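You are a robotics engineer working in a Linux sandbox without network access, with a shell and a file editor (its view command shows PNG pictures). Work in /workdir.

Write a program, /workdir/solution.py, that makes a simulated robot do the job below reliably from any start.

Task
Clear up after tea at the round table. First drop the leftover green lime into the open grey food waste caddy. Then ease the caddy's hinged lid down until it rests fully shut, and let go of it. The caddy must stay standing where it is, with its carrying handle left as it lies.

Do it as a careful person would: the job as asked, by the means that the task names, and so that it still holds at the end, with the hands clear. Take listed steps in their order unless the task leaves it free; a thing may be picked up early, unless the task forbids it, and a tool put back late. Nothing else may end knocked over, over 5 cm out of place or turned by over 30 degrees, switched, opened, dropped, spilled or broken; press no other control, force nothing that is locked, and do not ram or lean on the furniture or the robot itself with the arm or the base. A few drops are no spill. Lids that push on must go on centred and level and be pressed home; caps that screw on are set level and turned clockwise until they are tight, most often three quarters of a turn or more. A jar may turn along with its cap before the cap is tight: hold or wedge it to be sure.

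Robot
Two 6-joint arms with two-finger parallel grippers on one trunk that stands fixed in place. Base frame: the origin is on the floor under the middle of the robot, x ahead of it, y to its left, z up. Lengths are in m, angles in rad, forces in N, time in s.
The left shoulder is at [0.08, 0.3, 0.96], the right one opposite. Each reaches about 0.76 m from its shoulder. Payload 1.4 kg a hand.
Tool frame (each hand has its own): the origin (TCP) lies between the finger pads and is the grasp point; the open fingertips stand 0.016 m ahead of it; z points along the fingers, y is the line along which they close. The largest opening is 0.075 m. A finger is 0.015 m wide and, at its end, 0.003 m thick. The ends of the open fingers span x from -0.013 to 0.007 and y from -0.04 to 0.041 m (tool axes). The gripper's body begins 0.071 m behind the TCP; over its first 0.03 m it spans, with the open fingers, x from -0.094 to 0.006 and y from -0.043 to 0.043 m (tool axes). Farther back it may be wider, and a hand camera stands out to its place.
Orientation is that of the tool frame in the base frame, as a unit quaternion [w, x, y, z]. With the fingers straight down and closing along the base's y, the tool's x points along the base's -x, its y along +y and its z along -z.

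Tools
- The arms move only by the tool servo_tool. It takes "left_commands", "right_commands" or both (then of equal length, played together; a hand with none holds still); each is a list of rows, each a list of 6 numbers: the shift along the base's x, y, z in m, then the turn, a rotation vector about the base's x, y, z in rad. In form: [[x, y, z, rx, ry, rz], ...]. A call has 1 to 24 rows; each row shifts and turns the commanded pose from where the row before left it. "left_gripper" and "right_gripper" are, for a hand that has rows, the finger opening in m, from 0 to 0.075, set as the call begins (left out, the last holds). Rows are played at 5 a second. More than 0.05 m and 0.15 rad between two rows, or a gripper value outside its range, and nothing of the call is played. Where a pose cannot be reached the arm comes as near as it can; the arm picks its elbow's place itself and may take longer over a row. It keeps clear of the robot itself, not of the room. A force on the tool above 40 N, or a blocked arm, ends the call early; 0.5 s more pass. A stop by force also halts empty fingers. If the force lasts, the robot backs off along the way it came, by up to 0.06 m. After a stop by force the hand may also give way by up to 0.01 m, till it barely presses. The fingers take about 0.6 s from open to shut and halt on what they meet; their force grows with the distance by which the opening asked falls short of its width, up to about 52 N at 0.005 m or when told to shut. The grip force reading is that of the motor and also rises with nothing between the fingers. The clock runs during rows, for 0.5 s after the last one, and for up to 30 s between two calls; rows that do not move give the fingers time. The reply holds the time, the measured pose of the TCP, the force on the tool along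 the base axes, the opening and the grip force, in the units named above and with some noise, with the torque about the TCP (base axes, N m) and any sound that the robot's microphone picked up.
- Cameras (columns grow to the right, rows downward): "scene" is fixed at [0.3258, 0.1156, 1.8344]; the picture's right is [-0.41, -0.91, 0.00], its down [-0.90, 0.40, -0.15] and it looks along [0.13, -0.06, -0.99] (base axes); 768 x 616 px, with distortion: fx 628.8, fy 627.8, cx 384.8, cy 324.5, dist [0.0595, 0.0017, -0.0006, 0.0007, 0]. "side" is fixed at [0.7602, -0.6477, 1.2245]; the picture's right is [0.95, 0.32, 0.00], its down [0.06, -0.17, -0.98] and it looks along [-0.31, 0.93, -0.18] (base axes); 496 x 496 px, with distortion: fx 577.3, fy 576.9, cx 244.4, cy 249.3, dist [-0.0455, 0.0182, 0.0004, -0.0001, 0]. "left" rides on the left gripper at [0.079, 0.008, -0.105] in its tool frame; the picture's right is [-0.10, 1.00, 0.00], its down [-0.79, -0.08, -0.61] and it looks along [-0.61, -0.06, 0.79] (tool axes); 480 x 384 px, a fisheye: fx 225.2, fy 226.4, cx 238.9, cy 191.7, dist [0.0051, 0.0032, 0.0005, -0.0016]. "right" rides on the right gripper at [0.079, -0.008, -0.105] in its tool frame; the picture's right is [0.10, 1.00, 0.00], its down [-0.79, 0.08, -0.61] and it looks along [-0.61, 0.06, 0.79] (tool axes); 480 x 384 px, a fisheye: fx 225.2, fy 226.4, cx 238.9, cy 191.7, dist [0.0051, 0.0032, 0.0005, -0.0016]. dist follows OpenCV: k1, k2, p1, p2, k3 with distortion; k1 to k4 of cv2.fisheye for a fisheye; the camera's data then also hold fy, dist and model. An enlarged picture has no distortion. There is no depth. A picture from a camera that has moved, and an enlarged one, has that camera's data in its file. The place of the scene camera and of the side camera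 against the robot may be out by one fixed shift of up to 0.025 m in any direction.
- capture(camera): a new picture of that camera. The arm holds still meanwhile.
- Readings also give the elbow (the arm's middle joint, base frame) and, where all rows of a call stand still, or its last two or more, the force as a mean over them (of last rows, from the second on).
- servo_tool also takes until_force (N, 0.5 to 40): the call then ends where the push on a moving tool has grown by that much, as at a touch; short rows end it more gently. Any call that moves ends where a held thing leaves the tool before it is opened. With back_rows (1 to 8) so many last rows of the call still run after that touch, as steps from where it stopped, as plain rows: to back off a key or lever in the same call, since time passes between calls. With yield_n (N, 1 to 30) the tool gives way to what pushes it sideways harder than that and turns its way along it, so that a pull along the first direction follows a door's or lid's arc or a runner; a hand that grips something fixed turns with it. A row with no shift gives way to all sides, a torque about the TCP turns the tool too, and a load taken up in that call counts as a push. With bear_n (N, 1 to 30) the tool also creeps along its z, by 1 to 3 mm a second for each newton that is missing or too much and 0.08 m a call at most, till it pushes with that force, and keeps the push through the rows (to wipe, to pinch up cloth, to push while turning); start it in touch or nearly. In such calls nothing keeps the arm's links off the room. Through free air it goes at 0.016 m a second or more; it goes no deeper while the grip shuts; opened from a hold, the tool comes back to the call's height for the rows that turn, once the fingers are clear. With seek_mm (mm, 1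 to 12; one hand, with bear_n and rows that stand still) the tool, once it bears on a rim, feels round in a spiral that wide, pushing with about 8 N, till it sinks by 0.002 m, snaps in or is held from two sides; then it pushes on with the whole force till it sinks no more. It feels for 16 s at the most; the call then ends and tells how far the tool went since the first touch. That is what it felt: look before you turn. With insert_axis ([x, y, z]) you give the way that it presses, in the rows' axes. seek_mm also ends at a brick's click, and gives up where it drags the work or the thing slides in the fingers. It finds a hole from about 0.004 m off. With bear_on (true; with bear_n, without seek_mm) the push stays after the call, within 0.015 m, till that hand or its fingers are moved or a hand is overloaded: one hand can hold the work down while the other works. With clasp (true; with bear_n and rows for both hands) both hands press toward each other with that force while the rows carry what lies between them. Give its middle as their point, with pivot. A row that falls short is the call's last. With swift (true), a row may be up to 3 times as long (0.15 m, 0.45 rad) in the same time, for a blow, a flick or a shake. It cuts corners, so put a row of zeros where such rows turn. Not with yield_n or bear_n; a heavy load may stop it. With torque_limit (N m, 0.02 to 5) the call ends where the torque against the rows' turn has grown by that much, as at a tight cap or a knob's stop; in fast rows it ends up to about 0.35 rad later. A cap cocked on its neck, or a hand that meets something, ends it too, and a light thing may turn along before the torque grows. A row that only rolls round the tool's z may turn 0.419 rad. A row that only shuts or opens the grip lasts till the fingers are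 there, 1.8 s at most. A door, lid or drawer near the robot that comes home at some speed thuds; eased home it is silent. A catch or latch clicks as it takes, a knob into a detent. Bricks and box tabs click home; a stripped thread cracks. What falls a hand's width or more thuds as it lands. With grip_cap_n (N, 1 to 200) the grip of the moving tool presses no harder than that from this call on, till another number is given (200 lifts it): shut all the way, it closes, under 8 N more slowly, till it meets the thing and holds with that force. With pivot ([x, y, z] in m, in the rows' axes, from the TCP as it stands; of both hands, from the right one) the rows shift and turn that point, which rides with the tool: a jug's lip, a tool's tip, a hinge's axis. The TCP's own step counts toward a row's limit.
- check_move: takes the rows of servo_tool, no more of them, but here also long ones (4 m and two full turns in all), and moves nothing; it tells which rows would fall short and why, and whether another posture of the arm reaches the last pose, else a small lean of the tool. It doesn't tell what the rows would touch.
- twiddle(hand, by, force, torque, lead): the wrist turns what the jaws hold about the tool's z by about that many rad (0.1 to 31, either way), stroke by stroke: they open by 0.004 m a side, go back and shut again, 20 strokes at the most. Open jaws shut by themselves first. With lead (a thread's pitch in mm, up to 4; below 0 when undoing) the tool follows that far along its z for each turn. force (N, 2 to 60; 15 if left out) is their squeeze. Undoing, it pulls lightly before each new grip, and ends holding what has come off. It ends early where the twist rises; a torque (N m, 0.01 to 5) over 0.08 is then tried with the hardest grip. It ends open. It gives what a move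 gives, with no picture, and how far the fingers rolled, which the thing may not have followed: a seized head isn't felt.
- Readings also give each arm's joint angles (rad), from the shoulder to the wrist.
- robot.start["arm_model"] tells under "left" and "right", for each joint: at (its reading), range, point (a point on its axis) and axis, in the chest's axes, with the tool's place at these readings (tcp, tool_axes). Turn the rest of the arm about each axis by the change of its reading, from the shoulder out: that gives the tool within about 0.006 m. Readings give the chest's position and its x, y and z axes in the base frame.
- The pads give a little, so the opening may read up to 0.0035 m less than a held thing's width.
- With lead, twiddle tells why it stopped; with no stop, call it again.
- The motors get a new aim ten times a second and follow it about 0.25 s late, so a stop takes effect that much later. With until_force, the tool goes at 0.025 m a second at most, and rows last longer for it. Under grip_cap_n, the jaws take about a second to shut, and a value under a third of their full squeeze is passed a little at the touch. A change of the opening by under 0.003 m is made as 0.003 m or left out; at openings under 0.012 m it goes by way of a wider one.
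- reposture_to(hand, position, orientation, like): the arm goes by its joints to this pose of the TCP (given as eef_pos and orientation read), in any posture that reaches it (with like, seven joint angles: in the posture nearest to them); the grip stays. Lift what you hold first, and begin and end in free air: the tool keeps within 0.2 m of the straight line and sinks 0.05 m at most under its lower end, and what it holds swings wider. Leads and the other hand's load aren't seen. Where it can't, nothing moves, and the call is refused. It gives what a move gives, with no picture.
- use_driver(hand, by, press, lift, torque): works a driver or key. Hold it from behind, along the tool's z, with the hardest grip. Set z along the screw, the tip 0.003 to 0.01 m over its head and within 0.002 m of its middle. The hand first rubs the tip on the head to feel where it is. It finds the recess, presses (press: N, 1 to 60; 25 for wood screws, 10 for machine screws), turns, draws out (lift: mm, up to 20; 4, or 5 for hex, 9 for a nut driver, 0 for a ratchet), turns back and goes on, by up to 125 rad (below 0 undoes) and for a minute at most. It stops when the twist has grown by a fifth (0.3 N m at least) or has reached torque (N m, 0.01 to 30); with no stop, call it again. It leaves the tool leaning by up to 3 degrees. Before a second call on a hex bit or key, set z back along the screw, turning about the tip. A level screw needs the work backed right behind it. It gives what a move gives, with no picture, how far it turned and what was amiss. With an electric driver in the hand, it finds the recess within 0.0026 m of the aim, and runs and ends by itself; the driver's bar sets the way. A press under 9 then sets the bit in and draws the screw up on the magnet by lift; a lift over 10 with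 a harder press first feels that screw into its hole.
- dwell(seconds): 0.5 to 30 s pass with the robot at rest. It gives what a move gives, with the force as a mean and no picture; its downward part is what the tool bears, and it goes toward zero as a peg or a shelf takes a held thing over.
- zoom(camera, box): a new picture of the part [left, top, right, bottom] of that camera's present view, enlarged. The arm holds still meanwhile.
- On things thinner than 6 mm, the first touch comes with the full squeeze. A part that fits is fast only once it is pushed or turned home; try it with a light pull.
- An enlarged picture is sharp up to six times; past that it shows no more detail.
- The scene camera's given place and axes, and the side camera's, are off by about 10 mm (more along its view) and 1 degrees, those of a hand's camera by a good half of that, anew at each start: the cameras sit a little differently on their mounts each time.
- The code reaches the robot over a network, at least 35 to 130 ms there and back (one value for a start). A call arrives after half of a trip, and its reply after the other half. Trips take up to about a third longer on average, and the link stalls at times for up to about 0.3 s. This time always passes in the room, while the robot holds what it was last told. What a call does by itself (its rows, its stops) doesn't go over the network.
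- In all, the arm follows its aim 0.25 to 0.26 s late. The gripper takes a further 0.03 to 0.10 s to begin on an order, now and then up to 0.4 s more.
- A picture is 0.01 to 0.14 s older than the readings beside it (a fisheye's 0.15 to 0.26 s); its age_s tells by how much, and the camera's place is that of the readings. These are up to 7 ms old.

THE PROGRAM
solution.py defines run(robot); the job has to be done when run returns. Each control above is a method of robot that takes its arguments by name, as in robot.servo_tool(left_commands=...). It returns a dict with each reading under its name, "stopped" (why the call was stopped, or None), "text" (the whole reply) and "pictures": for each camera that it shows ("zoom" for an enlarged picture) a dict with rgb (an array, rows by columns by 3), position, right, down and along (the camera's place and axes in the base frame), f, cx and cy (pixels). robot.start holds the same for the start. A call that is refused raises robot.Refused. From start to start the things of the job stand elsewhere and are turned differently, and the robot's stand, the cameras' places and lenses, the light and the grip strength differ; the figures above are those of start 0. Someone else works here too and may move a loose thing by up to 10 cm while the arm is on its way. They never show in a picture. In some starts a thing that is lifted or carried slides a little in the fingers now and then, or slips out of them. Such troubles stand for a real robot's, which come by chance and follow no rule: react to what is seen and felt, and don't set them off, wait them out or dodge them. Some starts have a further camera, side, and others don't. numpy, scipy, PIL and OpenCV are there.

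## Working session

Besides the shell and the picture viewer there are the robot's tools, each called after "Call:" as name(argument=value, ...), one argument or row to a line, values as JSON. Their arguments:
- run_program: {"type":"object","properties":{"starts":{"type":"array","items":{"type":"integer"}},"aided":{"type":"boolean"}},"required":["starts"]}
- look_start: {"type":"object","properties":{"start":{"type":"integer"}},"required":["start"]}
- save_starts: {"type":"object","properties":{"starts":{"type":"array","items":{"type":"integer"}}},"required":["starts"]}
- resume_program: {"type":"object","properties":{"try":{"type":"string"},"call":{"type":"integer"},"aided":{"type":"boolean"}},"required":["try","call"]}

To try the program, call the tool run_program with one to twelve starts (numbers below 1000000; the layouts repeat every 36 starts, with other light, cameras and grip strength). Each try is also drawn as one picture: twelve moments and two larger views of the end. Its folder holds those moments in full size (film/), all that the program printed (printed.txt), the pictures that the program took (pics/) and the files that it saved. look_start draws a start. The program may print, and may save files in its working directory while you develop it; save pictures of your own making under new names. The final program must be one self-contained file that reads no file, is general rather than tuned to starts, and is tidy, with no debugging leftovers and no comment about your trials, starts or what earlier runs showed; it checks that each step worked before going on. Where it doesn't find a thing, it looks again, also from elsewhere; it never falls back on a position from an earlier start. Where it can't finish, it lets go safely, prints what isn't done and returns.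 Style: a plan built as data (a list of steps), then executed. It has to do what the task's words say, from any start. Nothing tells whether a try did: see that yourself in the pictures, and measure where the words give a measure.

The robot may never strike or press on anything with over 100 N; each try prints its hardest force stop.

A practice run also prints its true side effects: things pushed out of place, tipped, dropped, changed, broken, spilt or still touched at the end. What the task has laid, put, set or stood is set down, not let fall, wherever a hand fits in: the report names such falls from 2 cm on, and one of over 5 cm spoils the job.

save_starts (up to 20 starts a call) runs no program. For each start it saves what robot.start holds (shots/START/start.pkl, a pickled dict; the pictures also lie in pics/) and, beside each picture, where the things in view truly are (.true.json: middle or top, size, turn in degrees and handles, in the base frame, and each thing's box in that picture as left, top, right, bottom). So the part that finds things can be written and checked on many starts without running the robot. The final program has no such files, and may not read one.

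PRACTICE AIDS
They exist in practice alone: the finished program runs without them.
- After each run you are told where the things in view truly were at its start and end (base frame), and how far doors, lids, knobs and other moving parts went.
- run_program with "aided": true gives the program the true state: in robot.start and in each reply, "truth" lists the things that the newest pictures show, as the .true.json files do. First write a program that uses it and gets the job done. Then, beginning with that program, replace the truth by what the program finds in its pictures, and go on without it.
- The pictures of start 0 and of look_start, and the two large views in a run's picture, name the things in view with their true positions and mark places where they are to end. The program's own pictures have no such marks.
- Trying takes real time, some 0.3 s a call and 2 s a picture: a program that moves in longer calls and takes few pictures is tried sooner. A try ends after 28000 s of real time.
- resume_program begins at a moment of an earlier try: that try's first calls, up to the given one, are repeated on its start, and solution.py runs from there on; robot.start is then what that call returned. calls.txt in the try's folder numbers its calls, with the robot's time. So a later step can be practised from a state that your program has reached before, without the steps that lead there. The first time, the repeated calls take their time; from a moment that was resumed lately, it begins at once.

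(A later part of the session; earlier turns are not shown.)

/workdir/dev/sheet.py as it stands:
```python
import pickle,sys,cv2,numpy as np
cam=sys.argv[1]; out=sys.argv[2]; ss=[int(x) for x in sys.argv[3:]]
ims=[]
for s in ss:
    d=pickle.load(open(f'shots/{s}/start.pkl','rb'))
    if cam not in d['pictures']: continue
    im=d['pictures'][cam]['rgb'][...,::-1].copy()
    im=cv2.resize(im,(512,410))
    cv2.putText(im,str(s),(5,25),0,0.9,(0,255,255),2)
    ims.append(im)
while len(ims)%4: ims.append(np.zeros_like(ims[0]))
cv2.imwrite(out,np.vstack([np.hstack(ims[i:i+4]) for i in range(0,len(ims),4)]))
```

View /workdir/dev/s0.png

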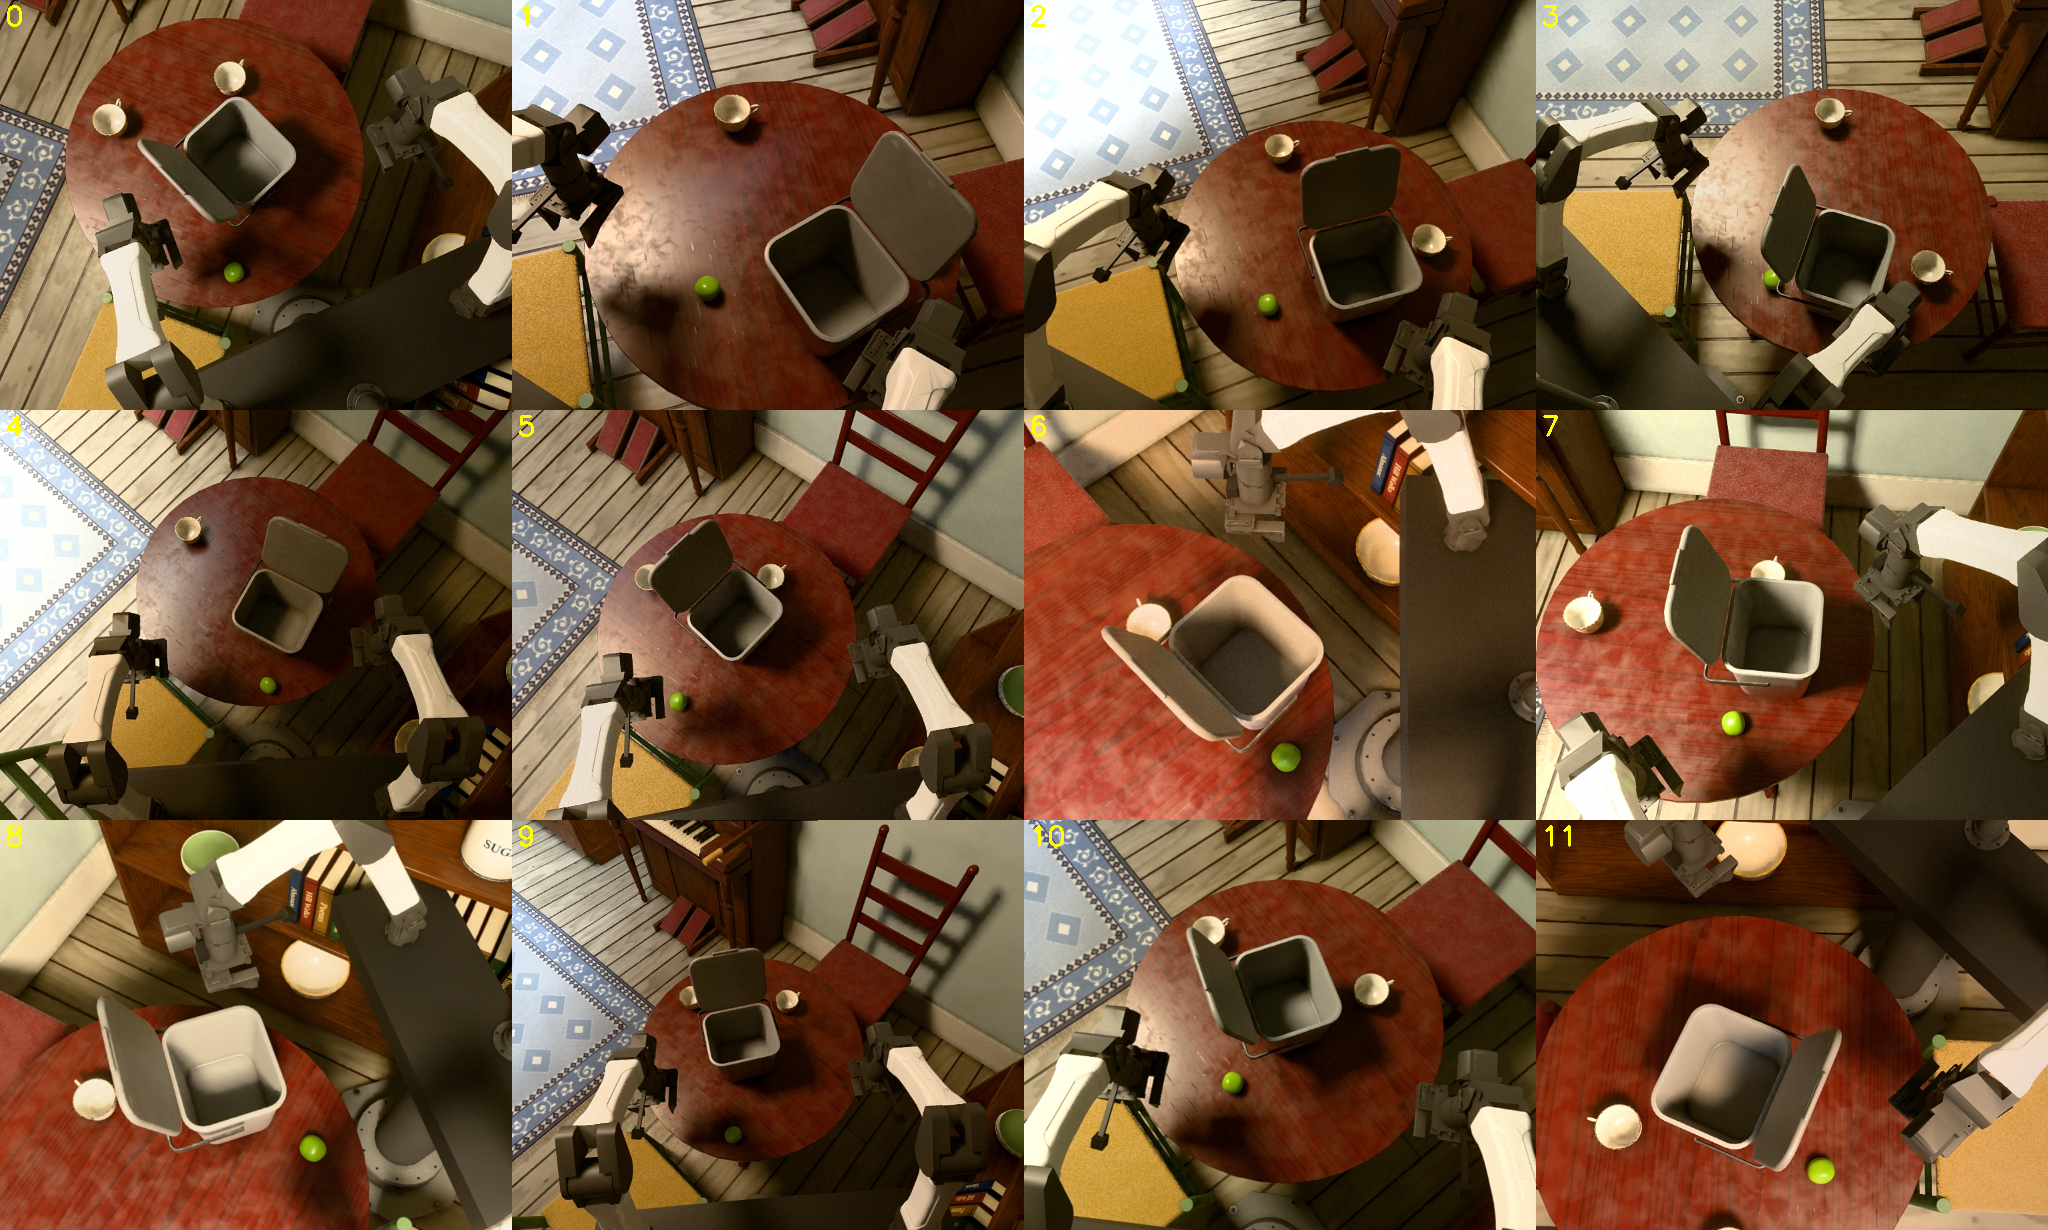

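View /workdir/dev/s1.png

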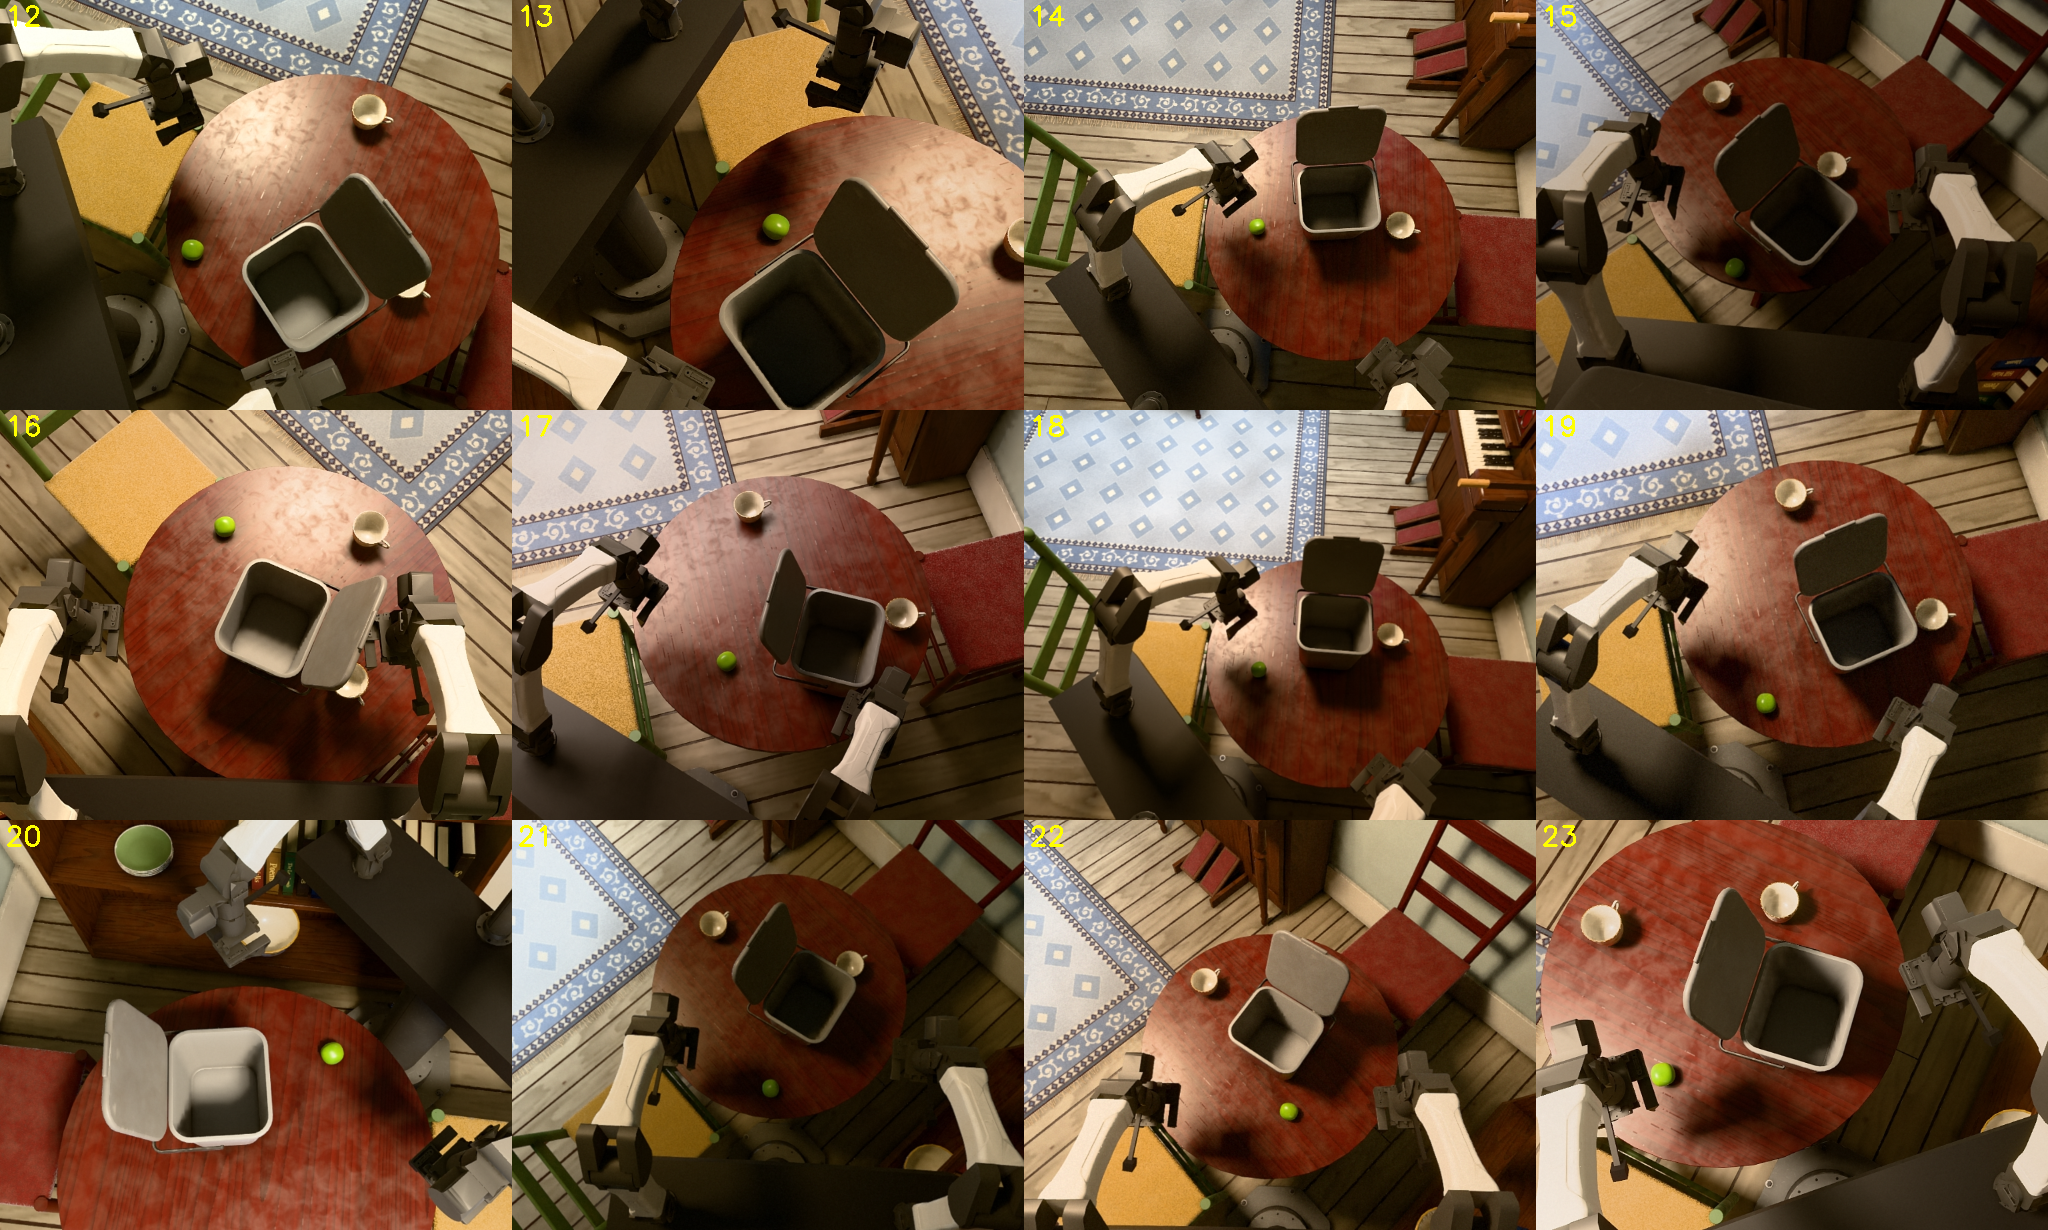

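View /workdir/dev/s2.png

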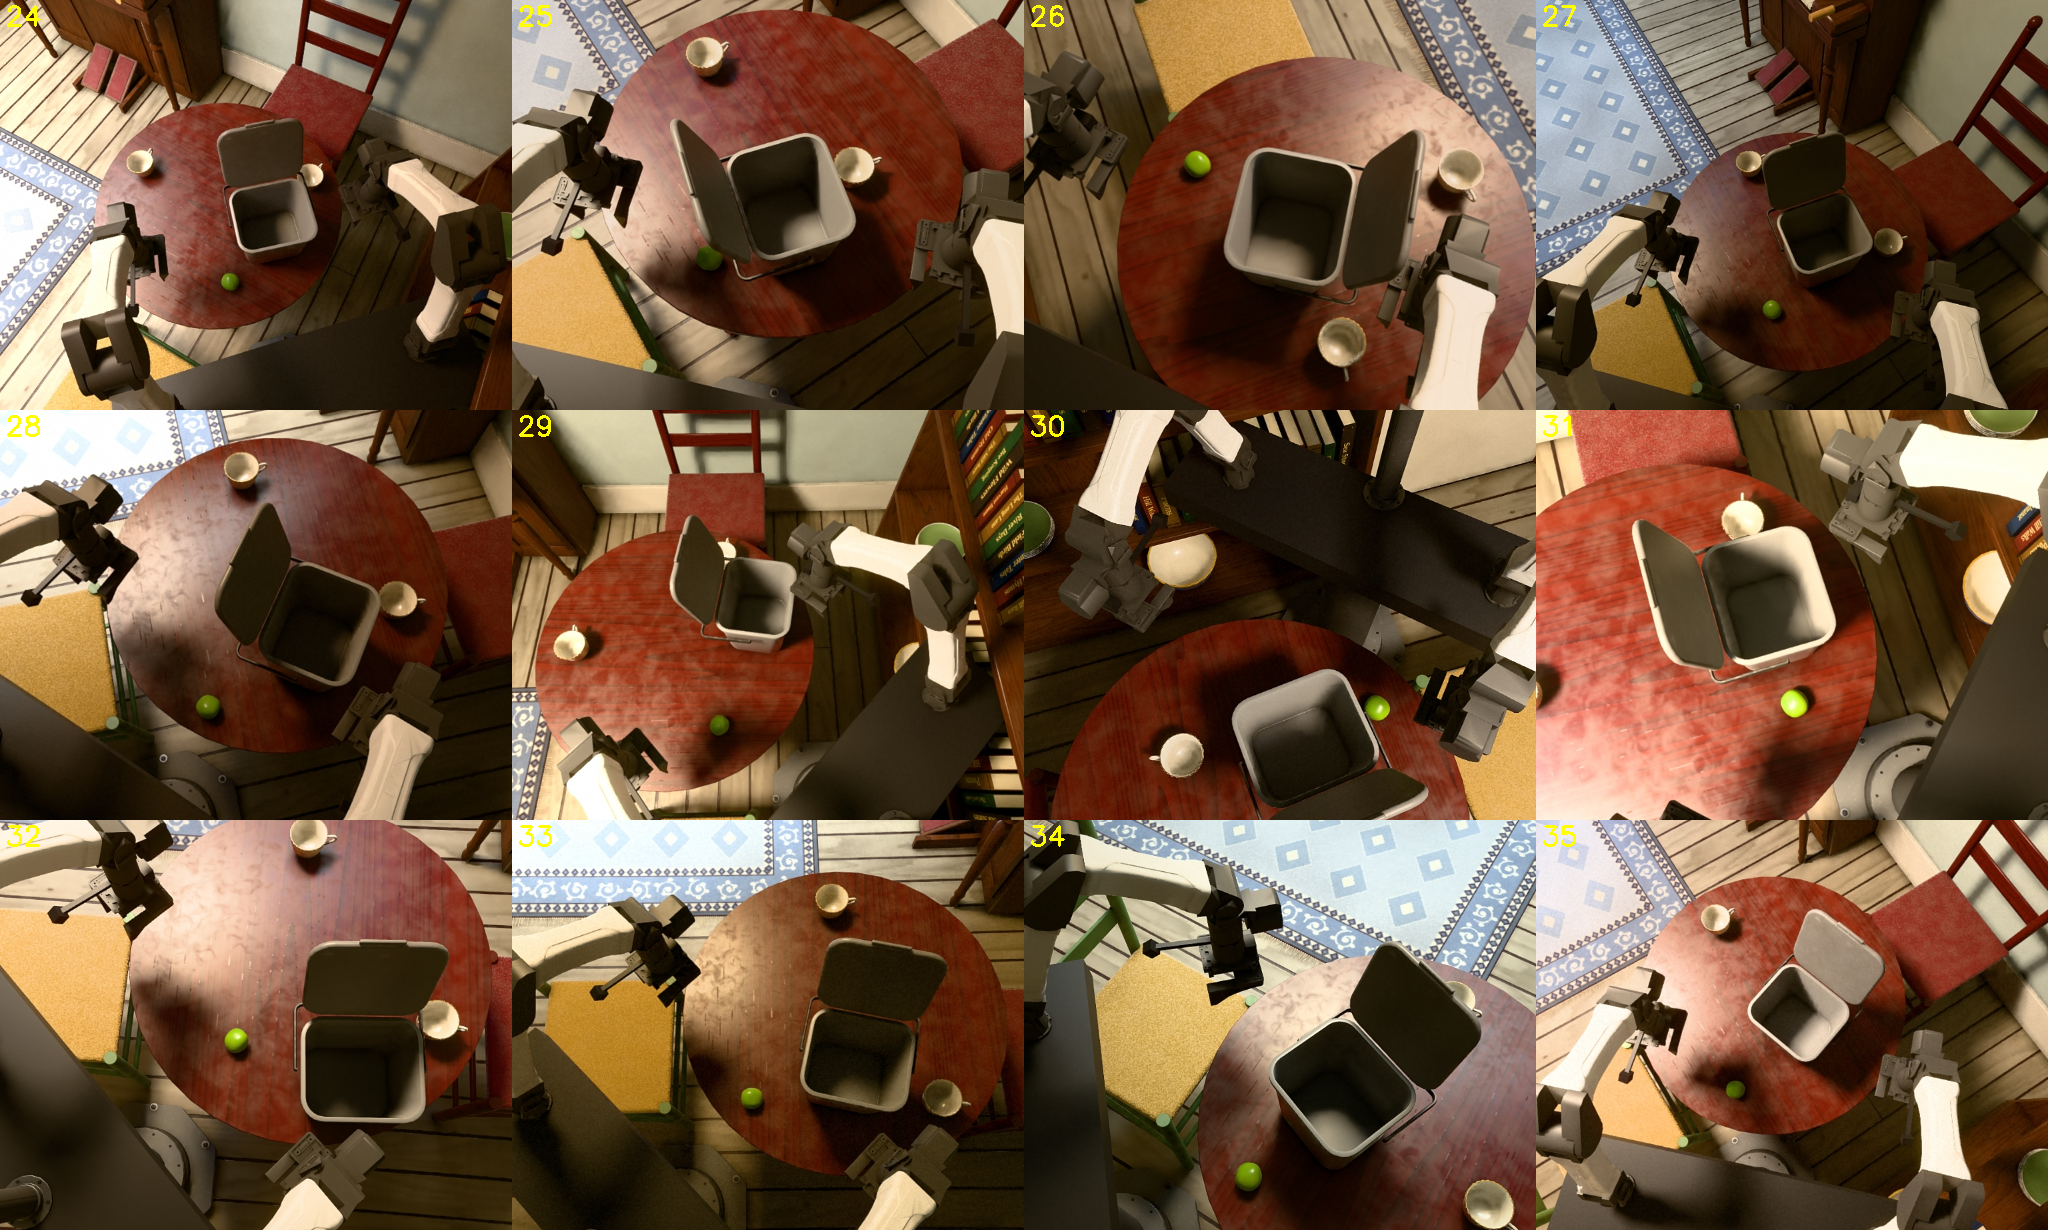

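```bash
cd /workdir; sed -i 's/im=cv2.resize(im,(512,410))/im=cv2.resize(im,(496,496) if cam=="side" else (512,410))/' dev/sheet.py; python3 dev/sheet.py side dev/s0.png $(seq 0 11); python3 dev/sheet.py left dev/s1.png $(seq 0 11); python3 - <<'E'
import pickle,numpy as np
for s in range(36):
    d=pickle.load(open(f'shots/{s}/start.pkl','rb'))
    for c in ['scene','side']:
        p=d['pictures'][c]; print(s,c,p['position'],p['along'],p['f'],p['rgb'].shape[:2],p['dist'][:2],end=' | ')
    p=d['pictures']['left']; print(p['f'],p['rgb'].shape[:2],p['model'])
E
```

```text
0 scene [0.3258 0.1156 1.8344] [ 0.1332 -0.0591 -0.9893] 628.8 (616, 768) [0.0595 0.0017] | 0 side [ 0.7602 -0.6477  1.2245] [-0.3126  0.9329 -0.1787] 577.3 (496, 496) [-0.0455  0.0182] | 225.2 (384, 480) fisheye
1 scene [ 0.19   -0.2436  1.8186] [ 0.4028  0.2223 -0.8879] 847.4 (616, 768) [0.0595 0.0017] | 1 side [1.5299 0.1249 1.5138] [-0.9085 -0.126  -0.3985] 633.5 (496, 496) [-0.0455  0.0182] | 225.2 (384, 480) fisheye
2 scene [ 0.1821 -0.1261  1.818 ] [ 0.4133  0.1893 -0.8907] 660.3 (616, 768) [0.0595 0.0017] | 2 side [0.7275 0.6966 1.2424] [-0.2257 -0.9465 -0.2306] 486.8 (496, 496) [-0.0455  0.0182] | 225.2 (384, 480) fisheye
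3 scene [ 0.1176 -0.3628  2.0927] [ 0.3004  0.3    -0.9054] 854.3 (616, 768) [0.0595 0.0017] | 3 side [ 1.516  -0.0121  1.4221] [-0.9486  0.0108 -0.3163] 633.5 (496, 496) [-0.0455  0.0182] | 225.2 (384, 480) fisheye
4 scene [0.3078 0.0055 1.8646] [ 0.2162 -0.0162 -0.9762] 542.8 (616, 768) [0.0595 0.0017] | 4 side [0.9193 0.5785 1.3171] [-0.5709 -0.7606 -0.309 ] 508.2 (496, 496) [-0.0455  0.0182] | 225.2 (384, 480) fisheye
5 scene [0.3311 0.0289 1.8969] [ 0.2338 -0.0357 -0.9716] 586.6 (616, 768) [0.0595 0.0017] | 5 side [0.7848 0.802  1.2916] [-0.3683 -0.8821 -0.2935] 481.7 (496, 496) [-0.0455  0.0182] | 225.2 (384, 480) fisheye
6 scene [0.36   0.2654 1.7798] [ 0.0174 -0.3667 -0.9302] 854.3 (616, 768) [0.0595 0.0017] | 6 side [1.4107 0.1158 1.4082] [-0.9456 -0.1008 -0.3094] 633.5 (496, 496) [-0.0455  0.0182] | 225.2 (384, 480) fisheye
7 scene [0.1721 0.1912 1.7851] [ 0.3405 -0.2823 -0.8968] 718.9 (616, 768) [0.0595 0.0017] | 7 side [ 1.5157 -0.2658  1.239 ] [-0.9654  0.2164 -0.1454] 633.5 (496, 496) [-0.0455  0.0182] | 225.2 (384, 480) fisheye
8 scene [0.5377 0.253  1.8058] [-0.118  -0.392  -0.9124] 799.4 (616, 768) [0.0595 0.0017] | 8 side [0.986  0.5214 1.2506] [-0.7074 -0.6733 -0.2151] 514.3 (496, 496) [-0.0455  0.0182] | 225.2 (384, 480) fisheye
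9 scene [0.0984 0.0314 1.8364] [ 0.4597 -0.0372 -0.8873] 514.5 (616, 768) [0.0595 0.0017] | 9 side [ 1.1061 -0.4299  1.3144] [-0.7746  0.5611 -0.2919] 476.1 (496, 496) [-0.0455  0.0182] | 225.2 (384, 480) fisheye
10 scene [ 0.2806 -0.015   1.8366] [ 0.3012  0.0301 -0.9531] 698.4 (616, 768) [0.0595 0.0017] | 10 side [ 0.8807 -0.6426  1.3063] [-0.3715  0.8913 -0.26  ] 582.4 (496, 496) [-0.0455  0.0182] | 225.2 (384, 480) fisheye
11 scene [0.6693 0.2134 1.8207] [-0.172 -0.188 -0.967] 819.0 (616, 768) [0.0595 0.0017] | 11 side [ 1.2374 -0.0953  1.3379] [-0.9142  0.137  -0.3813] 456.1 (496, 496) [-0.0455  0.0182] | 225.2 (384, 480) fisheye
12 scene [ 0.4085 -0.2194  1.8588] [ 0.0901  0.24   -0.9666] 724.3 (616, 768) [0.0595 0.0017] | 12 side [1.0785 0.4109 1.3217] [-0.7893 -0.5417 -0.2892] 483.5 (496, 496) [-0.0455  0.0182] | 225.2 (384, 480) fisheye
13 scene [ 0.6003 -0.2799  1.7829] [-0.1727  0.3238 -0.9302] 841.7 (616, 768) [0.0595 0.0017] | 13 side [1.5422 0.1773 1.2148] [-0.9822 -0.143  -0.1216] 633.5 (496, 496) [-0.0455  0.0182] | 225.2 (384, 480) fisheye
14 scene [ 0.3412 -0.0441  1.8834] [ 0.1789  0.2099 -0.9612] 553.3 (616, 768) [0.0595 0.0017] | 14 side [ 0.675  -1.0886  1.2828] [-0.0642  0.9835 -0.169 ] 633.5 (496, 496) [-0.0455  0.0182] | 225.2 (384, 480) fisheye
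15 scene [ 0.0688 -0.0276  1.7738] [ 0.4003  0.0309 -0.9159] 601.9 (616, 768) [0.0595 0.0017] | 15 side [1.0842 0.0565 1.2313] [-0.981  -0.0682 -0.1817] 483.7 (496, 496) [-0.0455  0.0182] | 225.2 (384, 480) fisheye
16 scene [ 0.2595 -0.0314  1.8745] [ 0.1965  0.007  -0.9805] 731.1 (616, 768) [0.0595 0.0017] | 16 side [1.2548 0.0624 1.2177] [-0.9588 -0.0636 -0.277 ] 419.3 (496, 496) [-0.0455  0.0182] | 225.2 (384, 480) fisheye
17 scene [ 0.1439 -0.2313  2.1511] [ 0.2982  0.1751 -0.9383] 854.3 (616, 768) [0.0595 0.0017] | 17 side [ 1.2464 -0.0546  1.225 ] [-0.9775  0.037  -0.2075] 484.4 (496, 496) [-0.0455  0.0182] | 225.2 (384, 480) fisheye
18 scene [ 0.228  -0.1619  1.8427] [ 0.2842  0.3357 -0.8981] 530.9 (616, 768) [0.0595 0.0017] | 18 side [0.5726 0.9061 1.2397] [-0.0751 -0.9749 -0.2097] 506.0 (496, 496) [-0.0455  0.0182] | 225.2 (384, 480) fisheye
19 scene [ 0.236  -0.1262  2.1842] [ 0.2051  0.1297 -0.9701] 854.3 (616, 768) [0.0595 0.0017] | 19 side [ 1.0029 -0.5961  1.2359] [-0.6449  0.7398 -0.1918] 522.8 (496, 496) [-0.0455  0.0182] | 225.2 (384, 480) fisheye
20 scene [0.7456 0.1601 1.8317] [-0.2193 -0.291  -0.9313] 756.8 (616, 768) [0.0595 0.0017] | 20 side [1.0518 0.5321 1.2856] [-0.6771 -0.6985 -0.2316] 446.3 (496, 496) [-0.0455  0.0182] | 225.2 (384, 480) fisheye
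21 scene [0.3266 0.0465 1.8489] [ 0.1752  0.008  -0.9845] 557.0 (616, 768) [0.0595 0.0017] | 21 side [ 0.9272 -0.6006  1.2867] [-0.5574  0.7899 -0.2555] 544.2 (496, 496) [-0.0455  0.0182] | 225.2 (384, 480) fisheye
22 scene [ 0.2797 -0.0045  1.8747] [ 0.3263  0.0109 -0.9452] 562.2 (616, 768) [0.0595 0.0017] | 22 side [ 0.9739 -0.6027  1.3858] [-0.5285  0.7631 -0.3718] 607.4 (496, 496) [-0.0455  0.0182] | 225.2 (384, 480) fisheye
23 scene [0.2616 0.0529 1.8322] [ 0.2018 -0.0664 -0.9772] 770.9 (616, 768) [0.0595 0.0017] | 23 side [ 1.0078 -0.4424  1.1786] [-0.8165  0.5672 -0.1078] 516.4 (496, 496) [-0.0455  0.0182] | 225.2 (384, 480) fisheye
24 scene [0.1262 0.084  1.8223] [ 0.377  -0.1054 -0.9202] 556.0 (616, 768) [0.0595 0.0017] | 24 side [1.0228 0.4725 1.2331] [-0.7939 -0.5765 -0.1934] 499.9 (496, 496) [-0.0455  0.0182] | 225.2 (384, 480) fisheye
25 scene [ 0.1334 -0.0601  1.7651] [ 0.3617  0.0757 -0.9292] 779.9 (616, 768) [0.0595 0.0017] | 25 side [1.1006 0.2374 1.1547] [-0.9529 -0.278  -0.1215] 466.5 (496, 496) [-0.0455  0.0182] | 225.2 (384, 480) fisheye
26 scene [ 0.2211 -0.1501  1.8001] [ 0.269   0.1238 -0.9552] 854.3 (616, 768) [0.0595 0.0017] | 26 side [ 1.302  -0.6814  1.2945] [-0.7869  0.5865 -0.1921] 633.5 (496, 496) [-0.0455  0.0182] | 225.2 (384, 480) fisheye
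27 scene [ 0.1634 -0.0678  1.8271] [ 0.4321  0.1042 -0.8958] 571.2 (616, 768) [0.0595 0.0017] | 27 side [0.8275 1.4511 1.5182] [-0.2311 -0.9262 -0.2978] 633.5 (496, 496) [-0.0455  0.0182] | 225.2 (384, 480) fisheye
28 scene [ 0.2522 -0.1642  1.8073] [ 0.2594  0.1655 -0.9515] 729.0 (616, 768) [0.0595 0.0017] | 28 side [1.365  1.0255 1.6668] [-0.5923 -0.7056 -0.3889] 633.5 (496, 496) [-0.0455  0.0182] | 225.2 (384, 480) fisheye
29 scene [0.2201 0.1224 1.8184] [ 0.244  -0.2482 -0.9375] 582.9 (616, 768) [0.0595 0.0017] | 29 side [ 1.1472 -0.2876  1.2927] [-0.9049  0.3098 -0.2919] 466.6 (496, 496) [-0.0455  0.0182] | 225.2 (384, 480) fisheye
30 scene [0.6702 0.1388 1.8055] [-0.31   -0.1614 -0.9369] 779.7 (616, 768) [0.0595 0.0017] | 30 side [0.6113 1.1773 1.2434] [-0.1896 -0.9676 -0.167 ] 633.5 (496, 496) [-0.0455  0.0182] | 225.2 (384, 480) fisheye
31 scene [0.3641 0.1316 1.8219] [ 0.1224 -0.2244 -0.9668] 854.3 (616, 768) [0.0595 0.0017] | 31 side [1.5147 0.0489 1.3377] [-0.9714 -0.0397 -0.2342] 633.5 (496, 496) [-0.0455  0.0182] | 225.2 (384, 480) fisheye
32 scene [ 0.3065 -0.2137  1.8491] [ 0.1576  0.1817 -0.9706] 801.8 (616, 768) [0.0595 0.0017] | 32 side [ 1.1907 -0.2499  1.3151] [-0.9425  0.1316 -0.3071] 508.3 (496, 496) [-0.0455  0.0182] | 225.2 (384, 480) fisheye
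33 scene [ 0.3014 -0.1603  1.848 ] [ 0.2175  0.2106 -0.9531] 723.3 (616, 768) [0.0595 0.0017] | 33 side [0.8522 0.5987 1.345 ] [-0.3919 -0.8586 -0.3303] 552.1 (496, 496) [-0.0455  0.0182] | 225.2 (384, 480) fisheye
34 scene [ 0.3914 -0.2693  1.8319] [ 0.102   0.4307 -0.8967] 854.3 (616, 768) [0.0595 0.0017] | 34 side [ 0.9044 -0.6385  1.2657] [-0.4835  0.8439 -0.2323] 537.9 (496, 496) [-0.0455  0.0182] | 225.2 (384, 480) fisheye
35 scene [ 0.305  -0.0231  1.8947] [ 0.1869  0.0395 -0.9816] 601.1 (616, 768) [0.0595 0.0017] | 35 side [0.9317 0.597  1.375 ] [-0.5579 -0.7436 -0.3684] 553.1 (496, 496) [-0.0455  0.0182] | 225.2 (384, 480) fisheye
```

View /workdir/dev/s0.png

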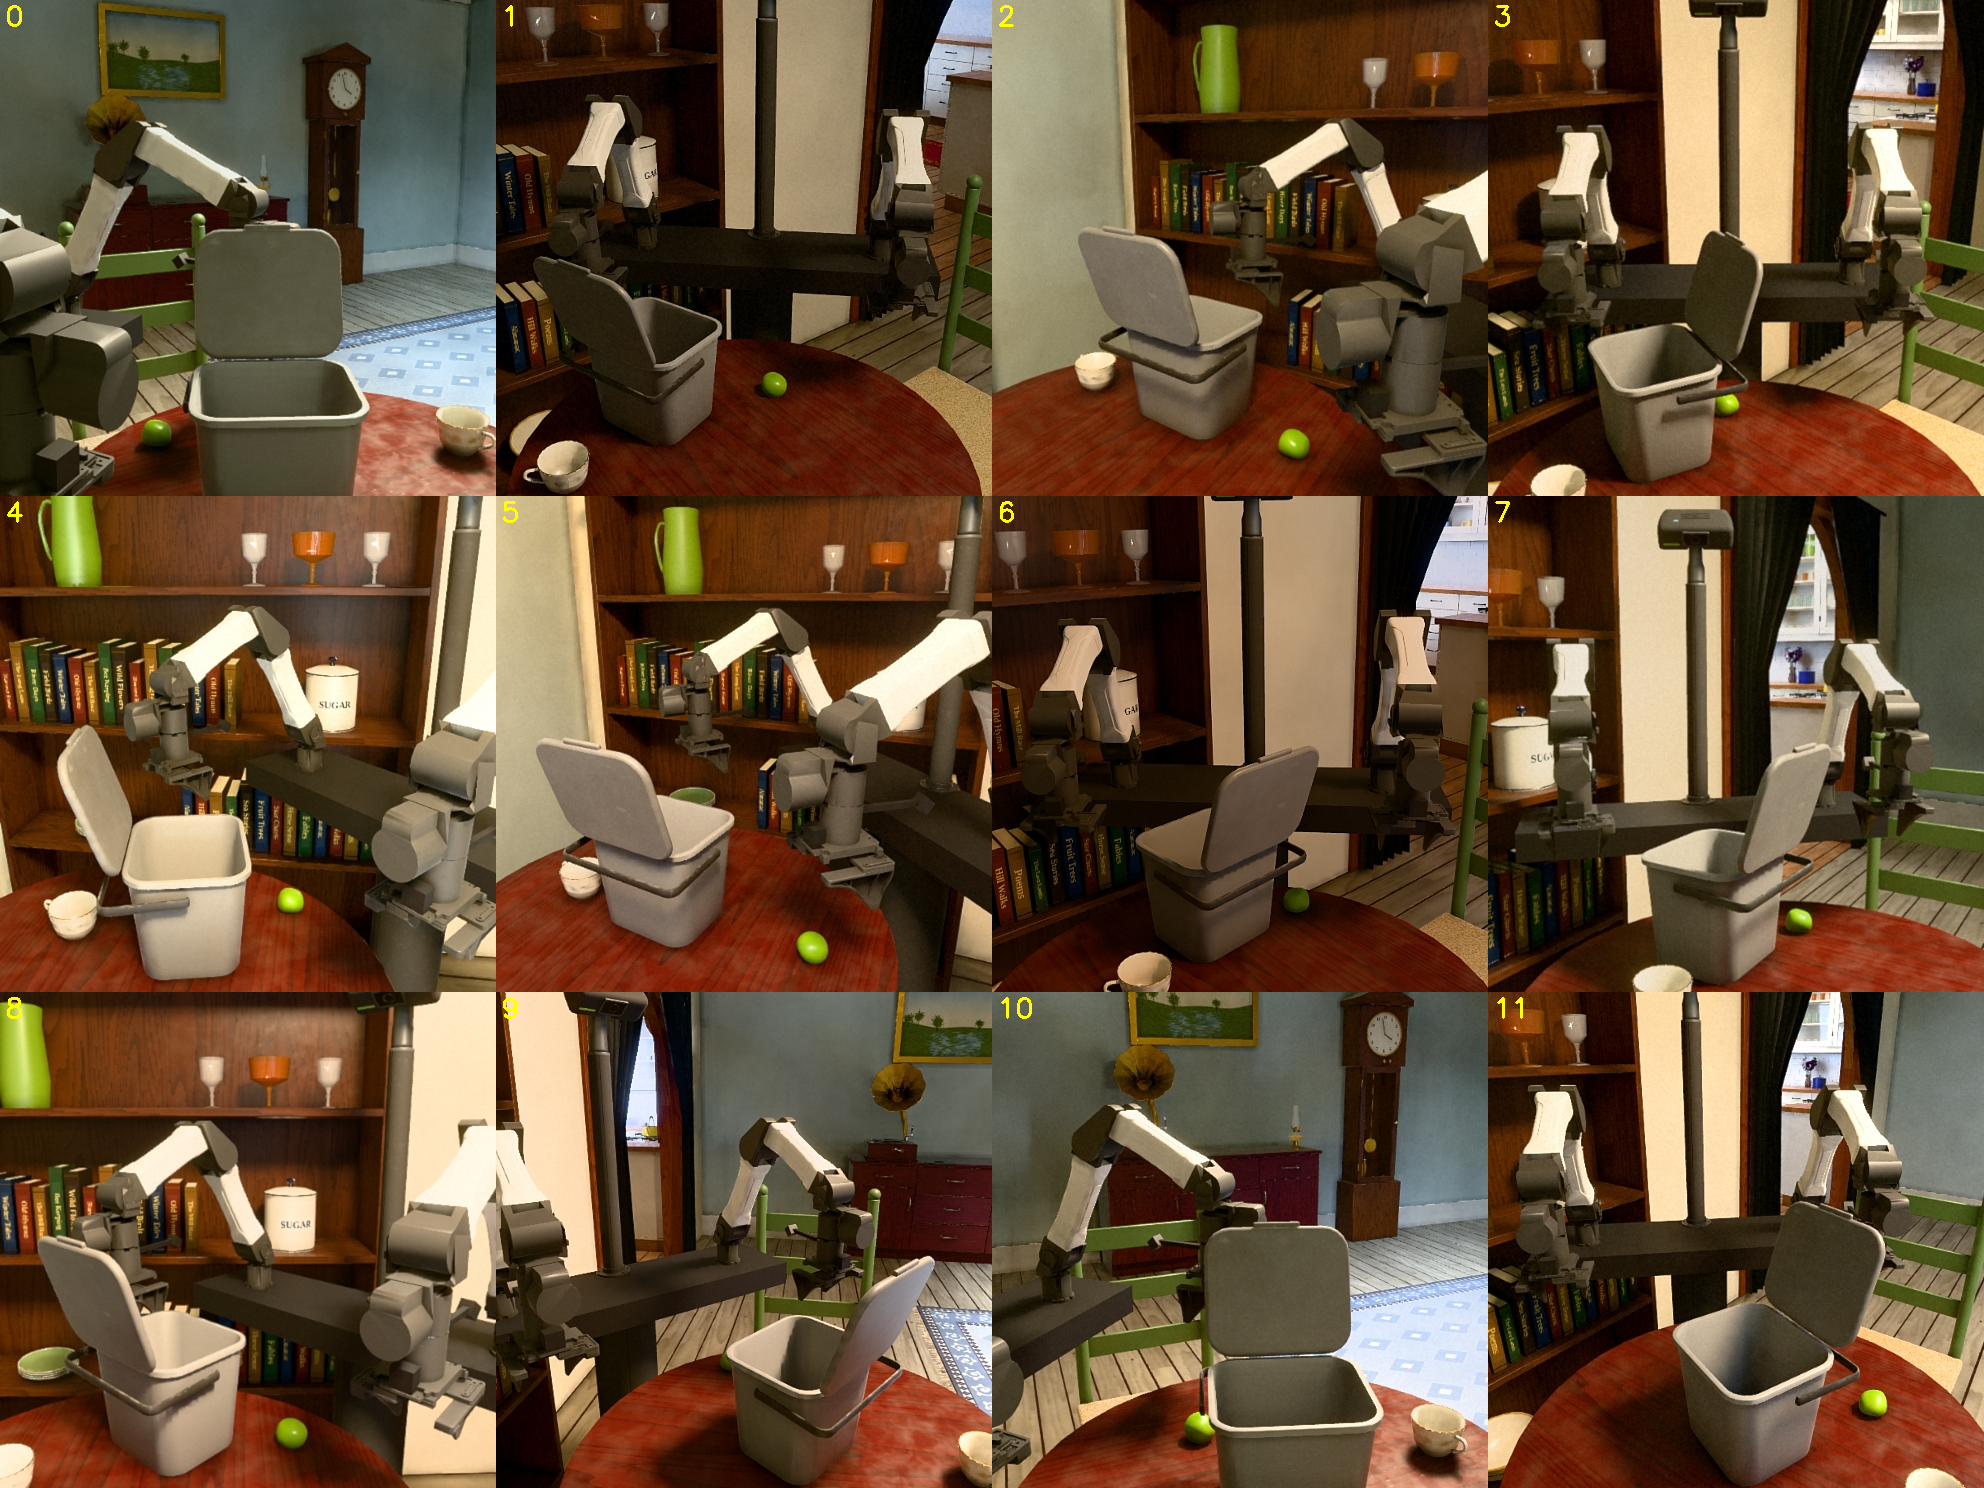

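View /workdir/dev/s1.png

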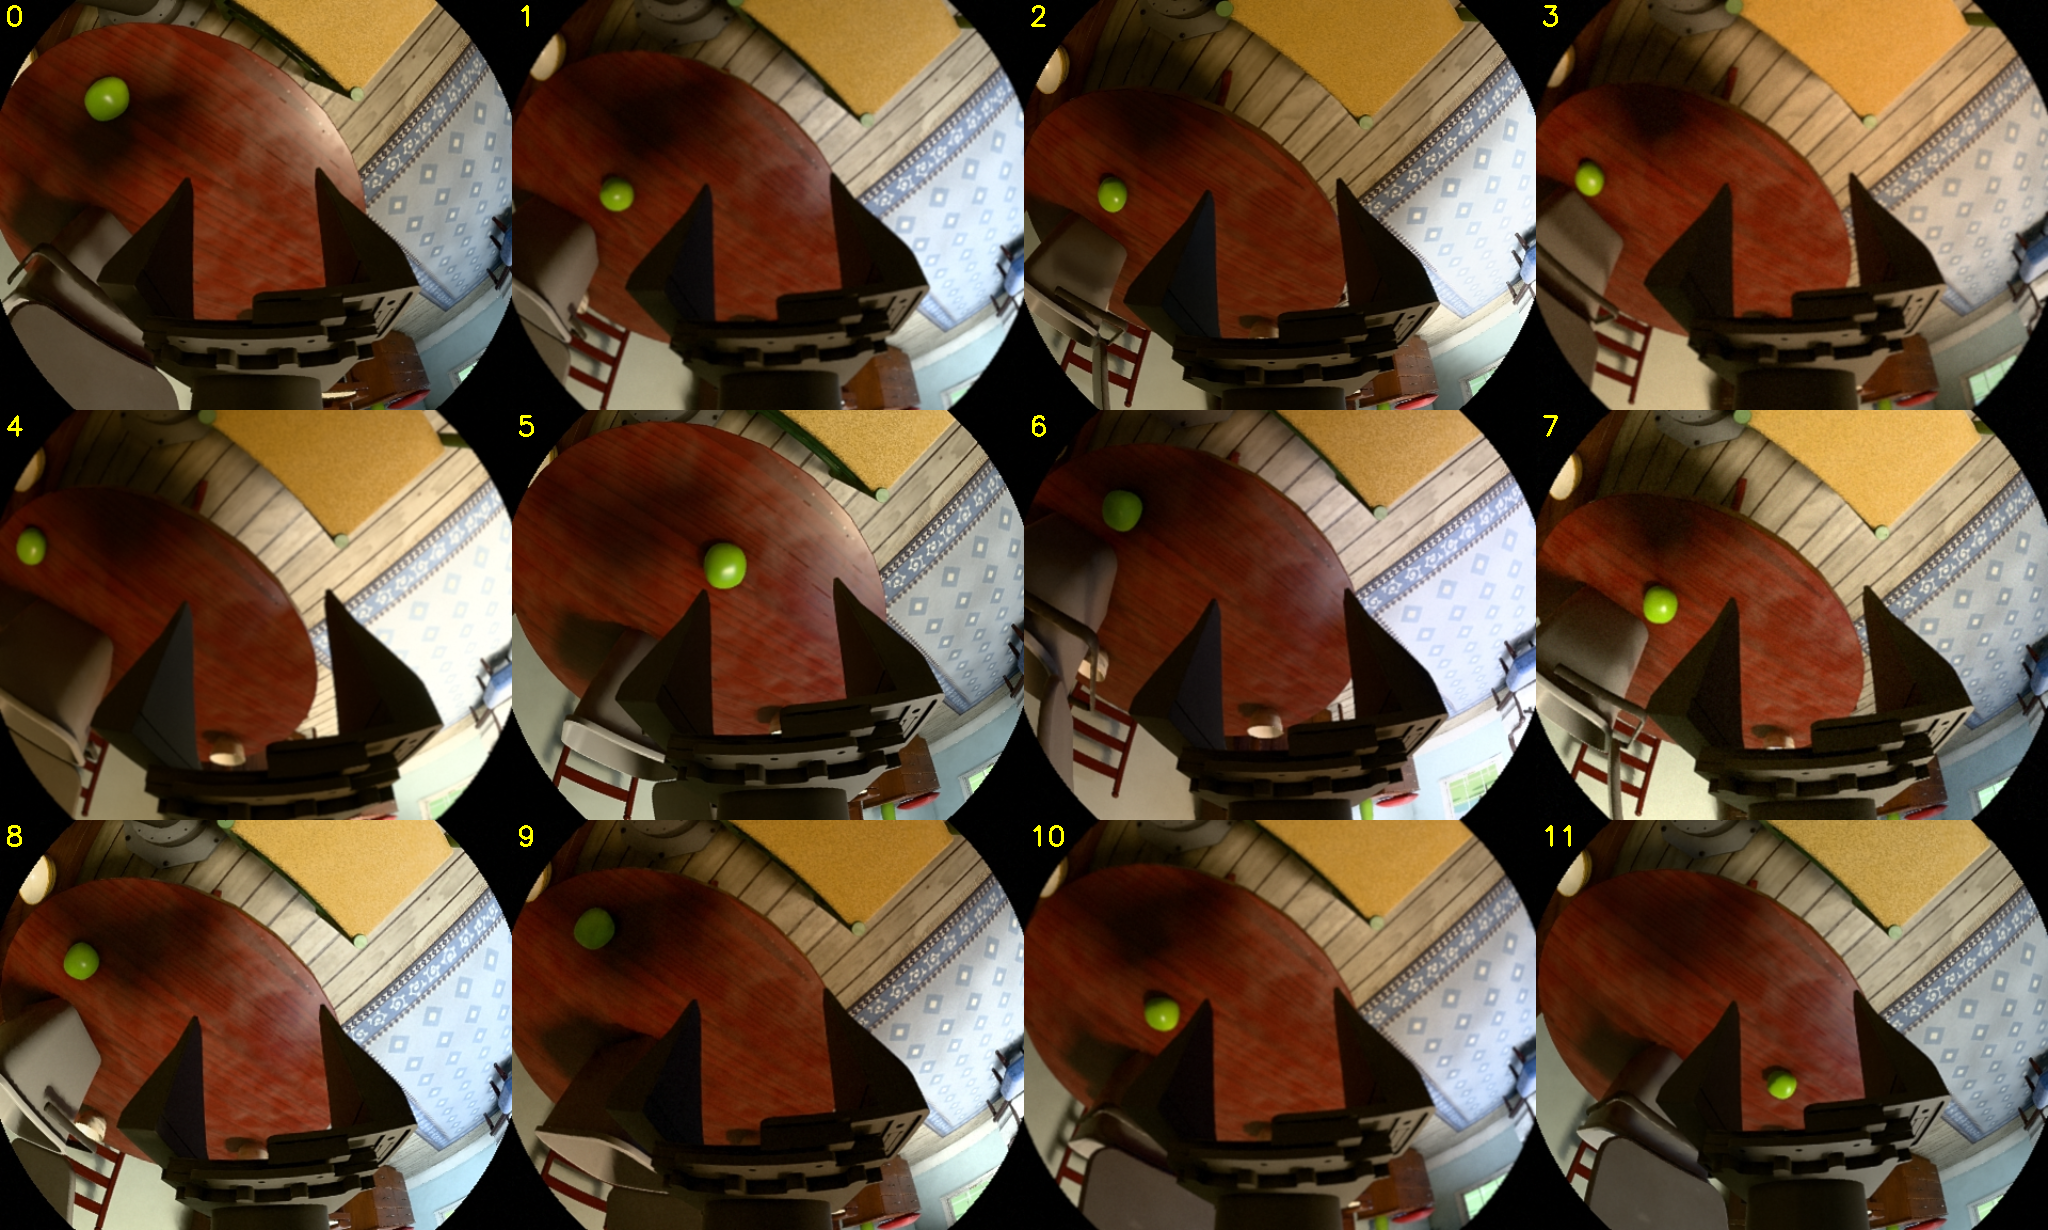

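```bash
cd /workdir; cat > solution.py <<'E'
import numpy as np, pickle
def run(robot):
    s=robot.start
    T={t['name']:t for t in s['truth']} if isinstance(s['truth'],list) else s['truth']
    print(s['truth'])
    out=[]
    def proj(p,X):
        d=np.array(X)-p['position']; z=d@p['along']
        return np.array([p['cx']+p['f']*(d@p['right'])/z,p['cy']+p['f']*(d@p['down'])/z])
    lid=T['food waste caddy lid']
    for cam in ['side','scene']:
        p=s['pictures'][cam]
        for X,h in [(lid['handles'][0],45),(lid['pivot'],110)]:
            u=proj(p,X)
            r=robot.zoom(camera=cam,box=[int(u[0]-h),int(u[1]-h),int(u[0]+h),int(u[1]+h)])
            print(r['text']); print({k:v for k,v in r['pictures']['zoom'].items() if k!='rgb'}, r['pictures']['zoom']['rgb'].shape)
            out.append(r['pictures']['zoom'])
    r=robot.zoom(camera='left',box=[140,100,340,300]); print({k:v for k,v in r['pictures']['zoom'].items() if k!='rgb'}, r['pictures']['zoom']['rgb'].shape)
    r=robot.servo_tool(left_commands=[[0,0,0.02,0,0,0]]*5); print(r['text'], list(r), list(r['pictures']))
    r=robot.check_move(left_commands=[[0.6,0,0.02,0,0,0]]); print(r)
    pickle.dump(out,open('zooms.pkl','wb'))
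E
```

```text
(no output)
```

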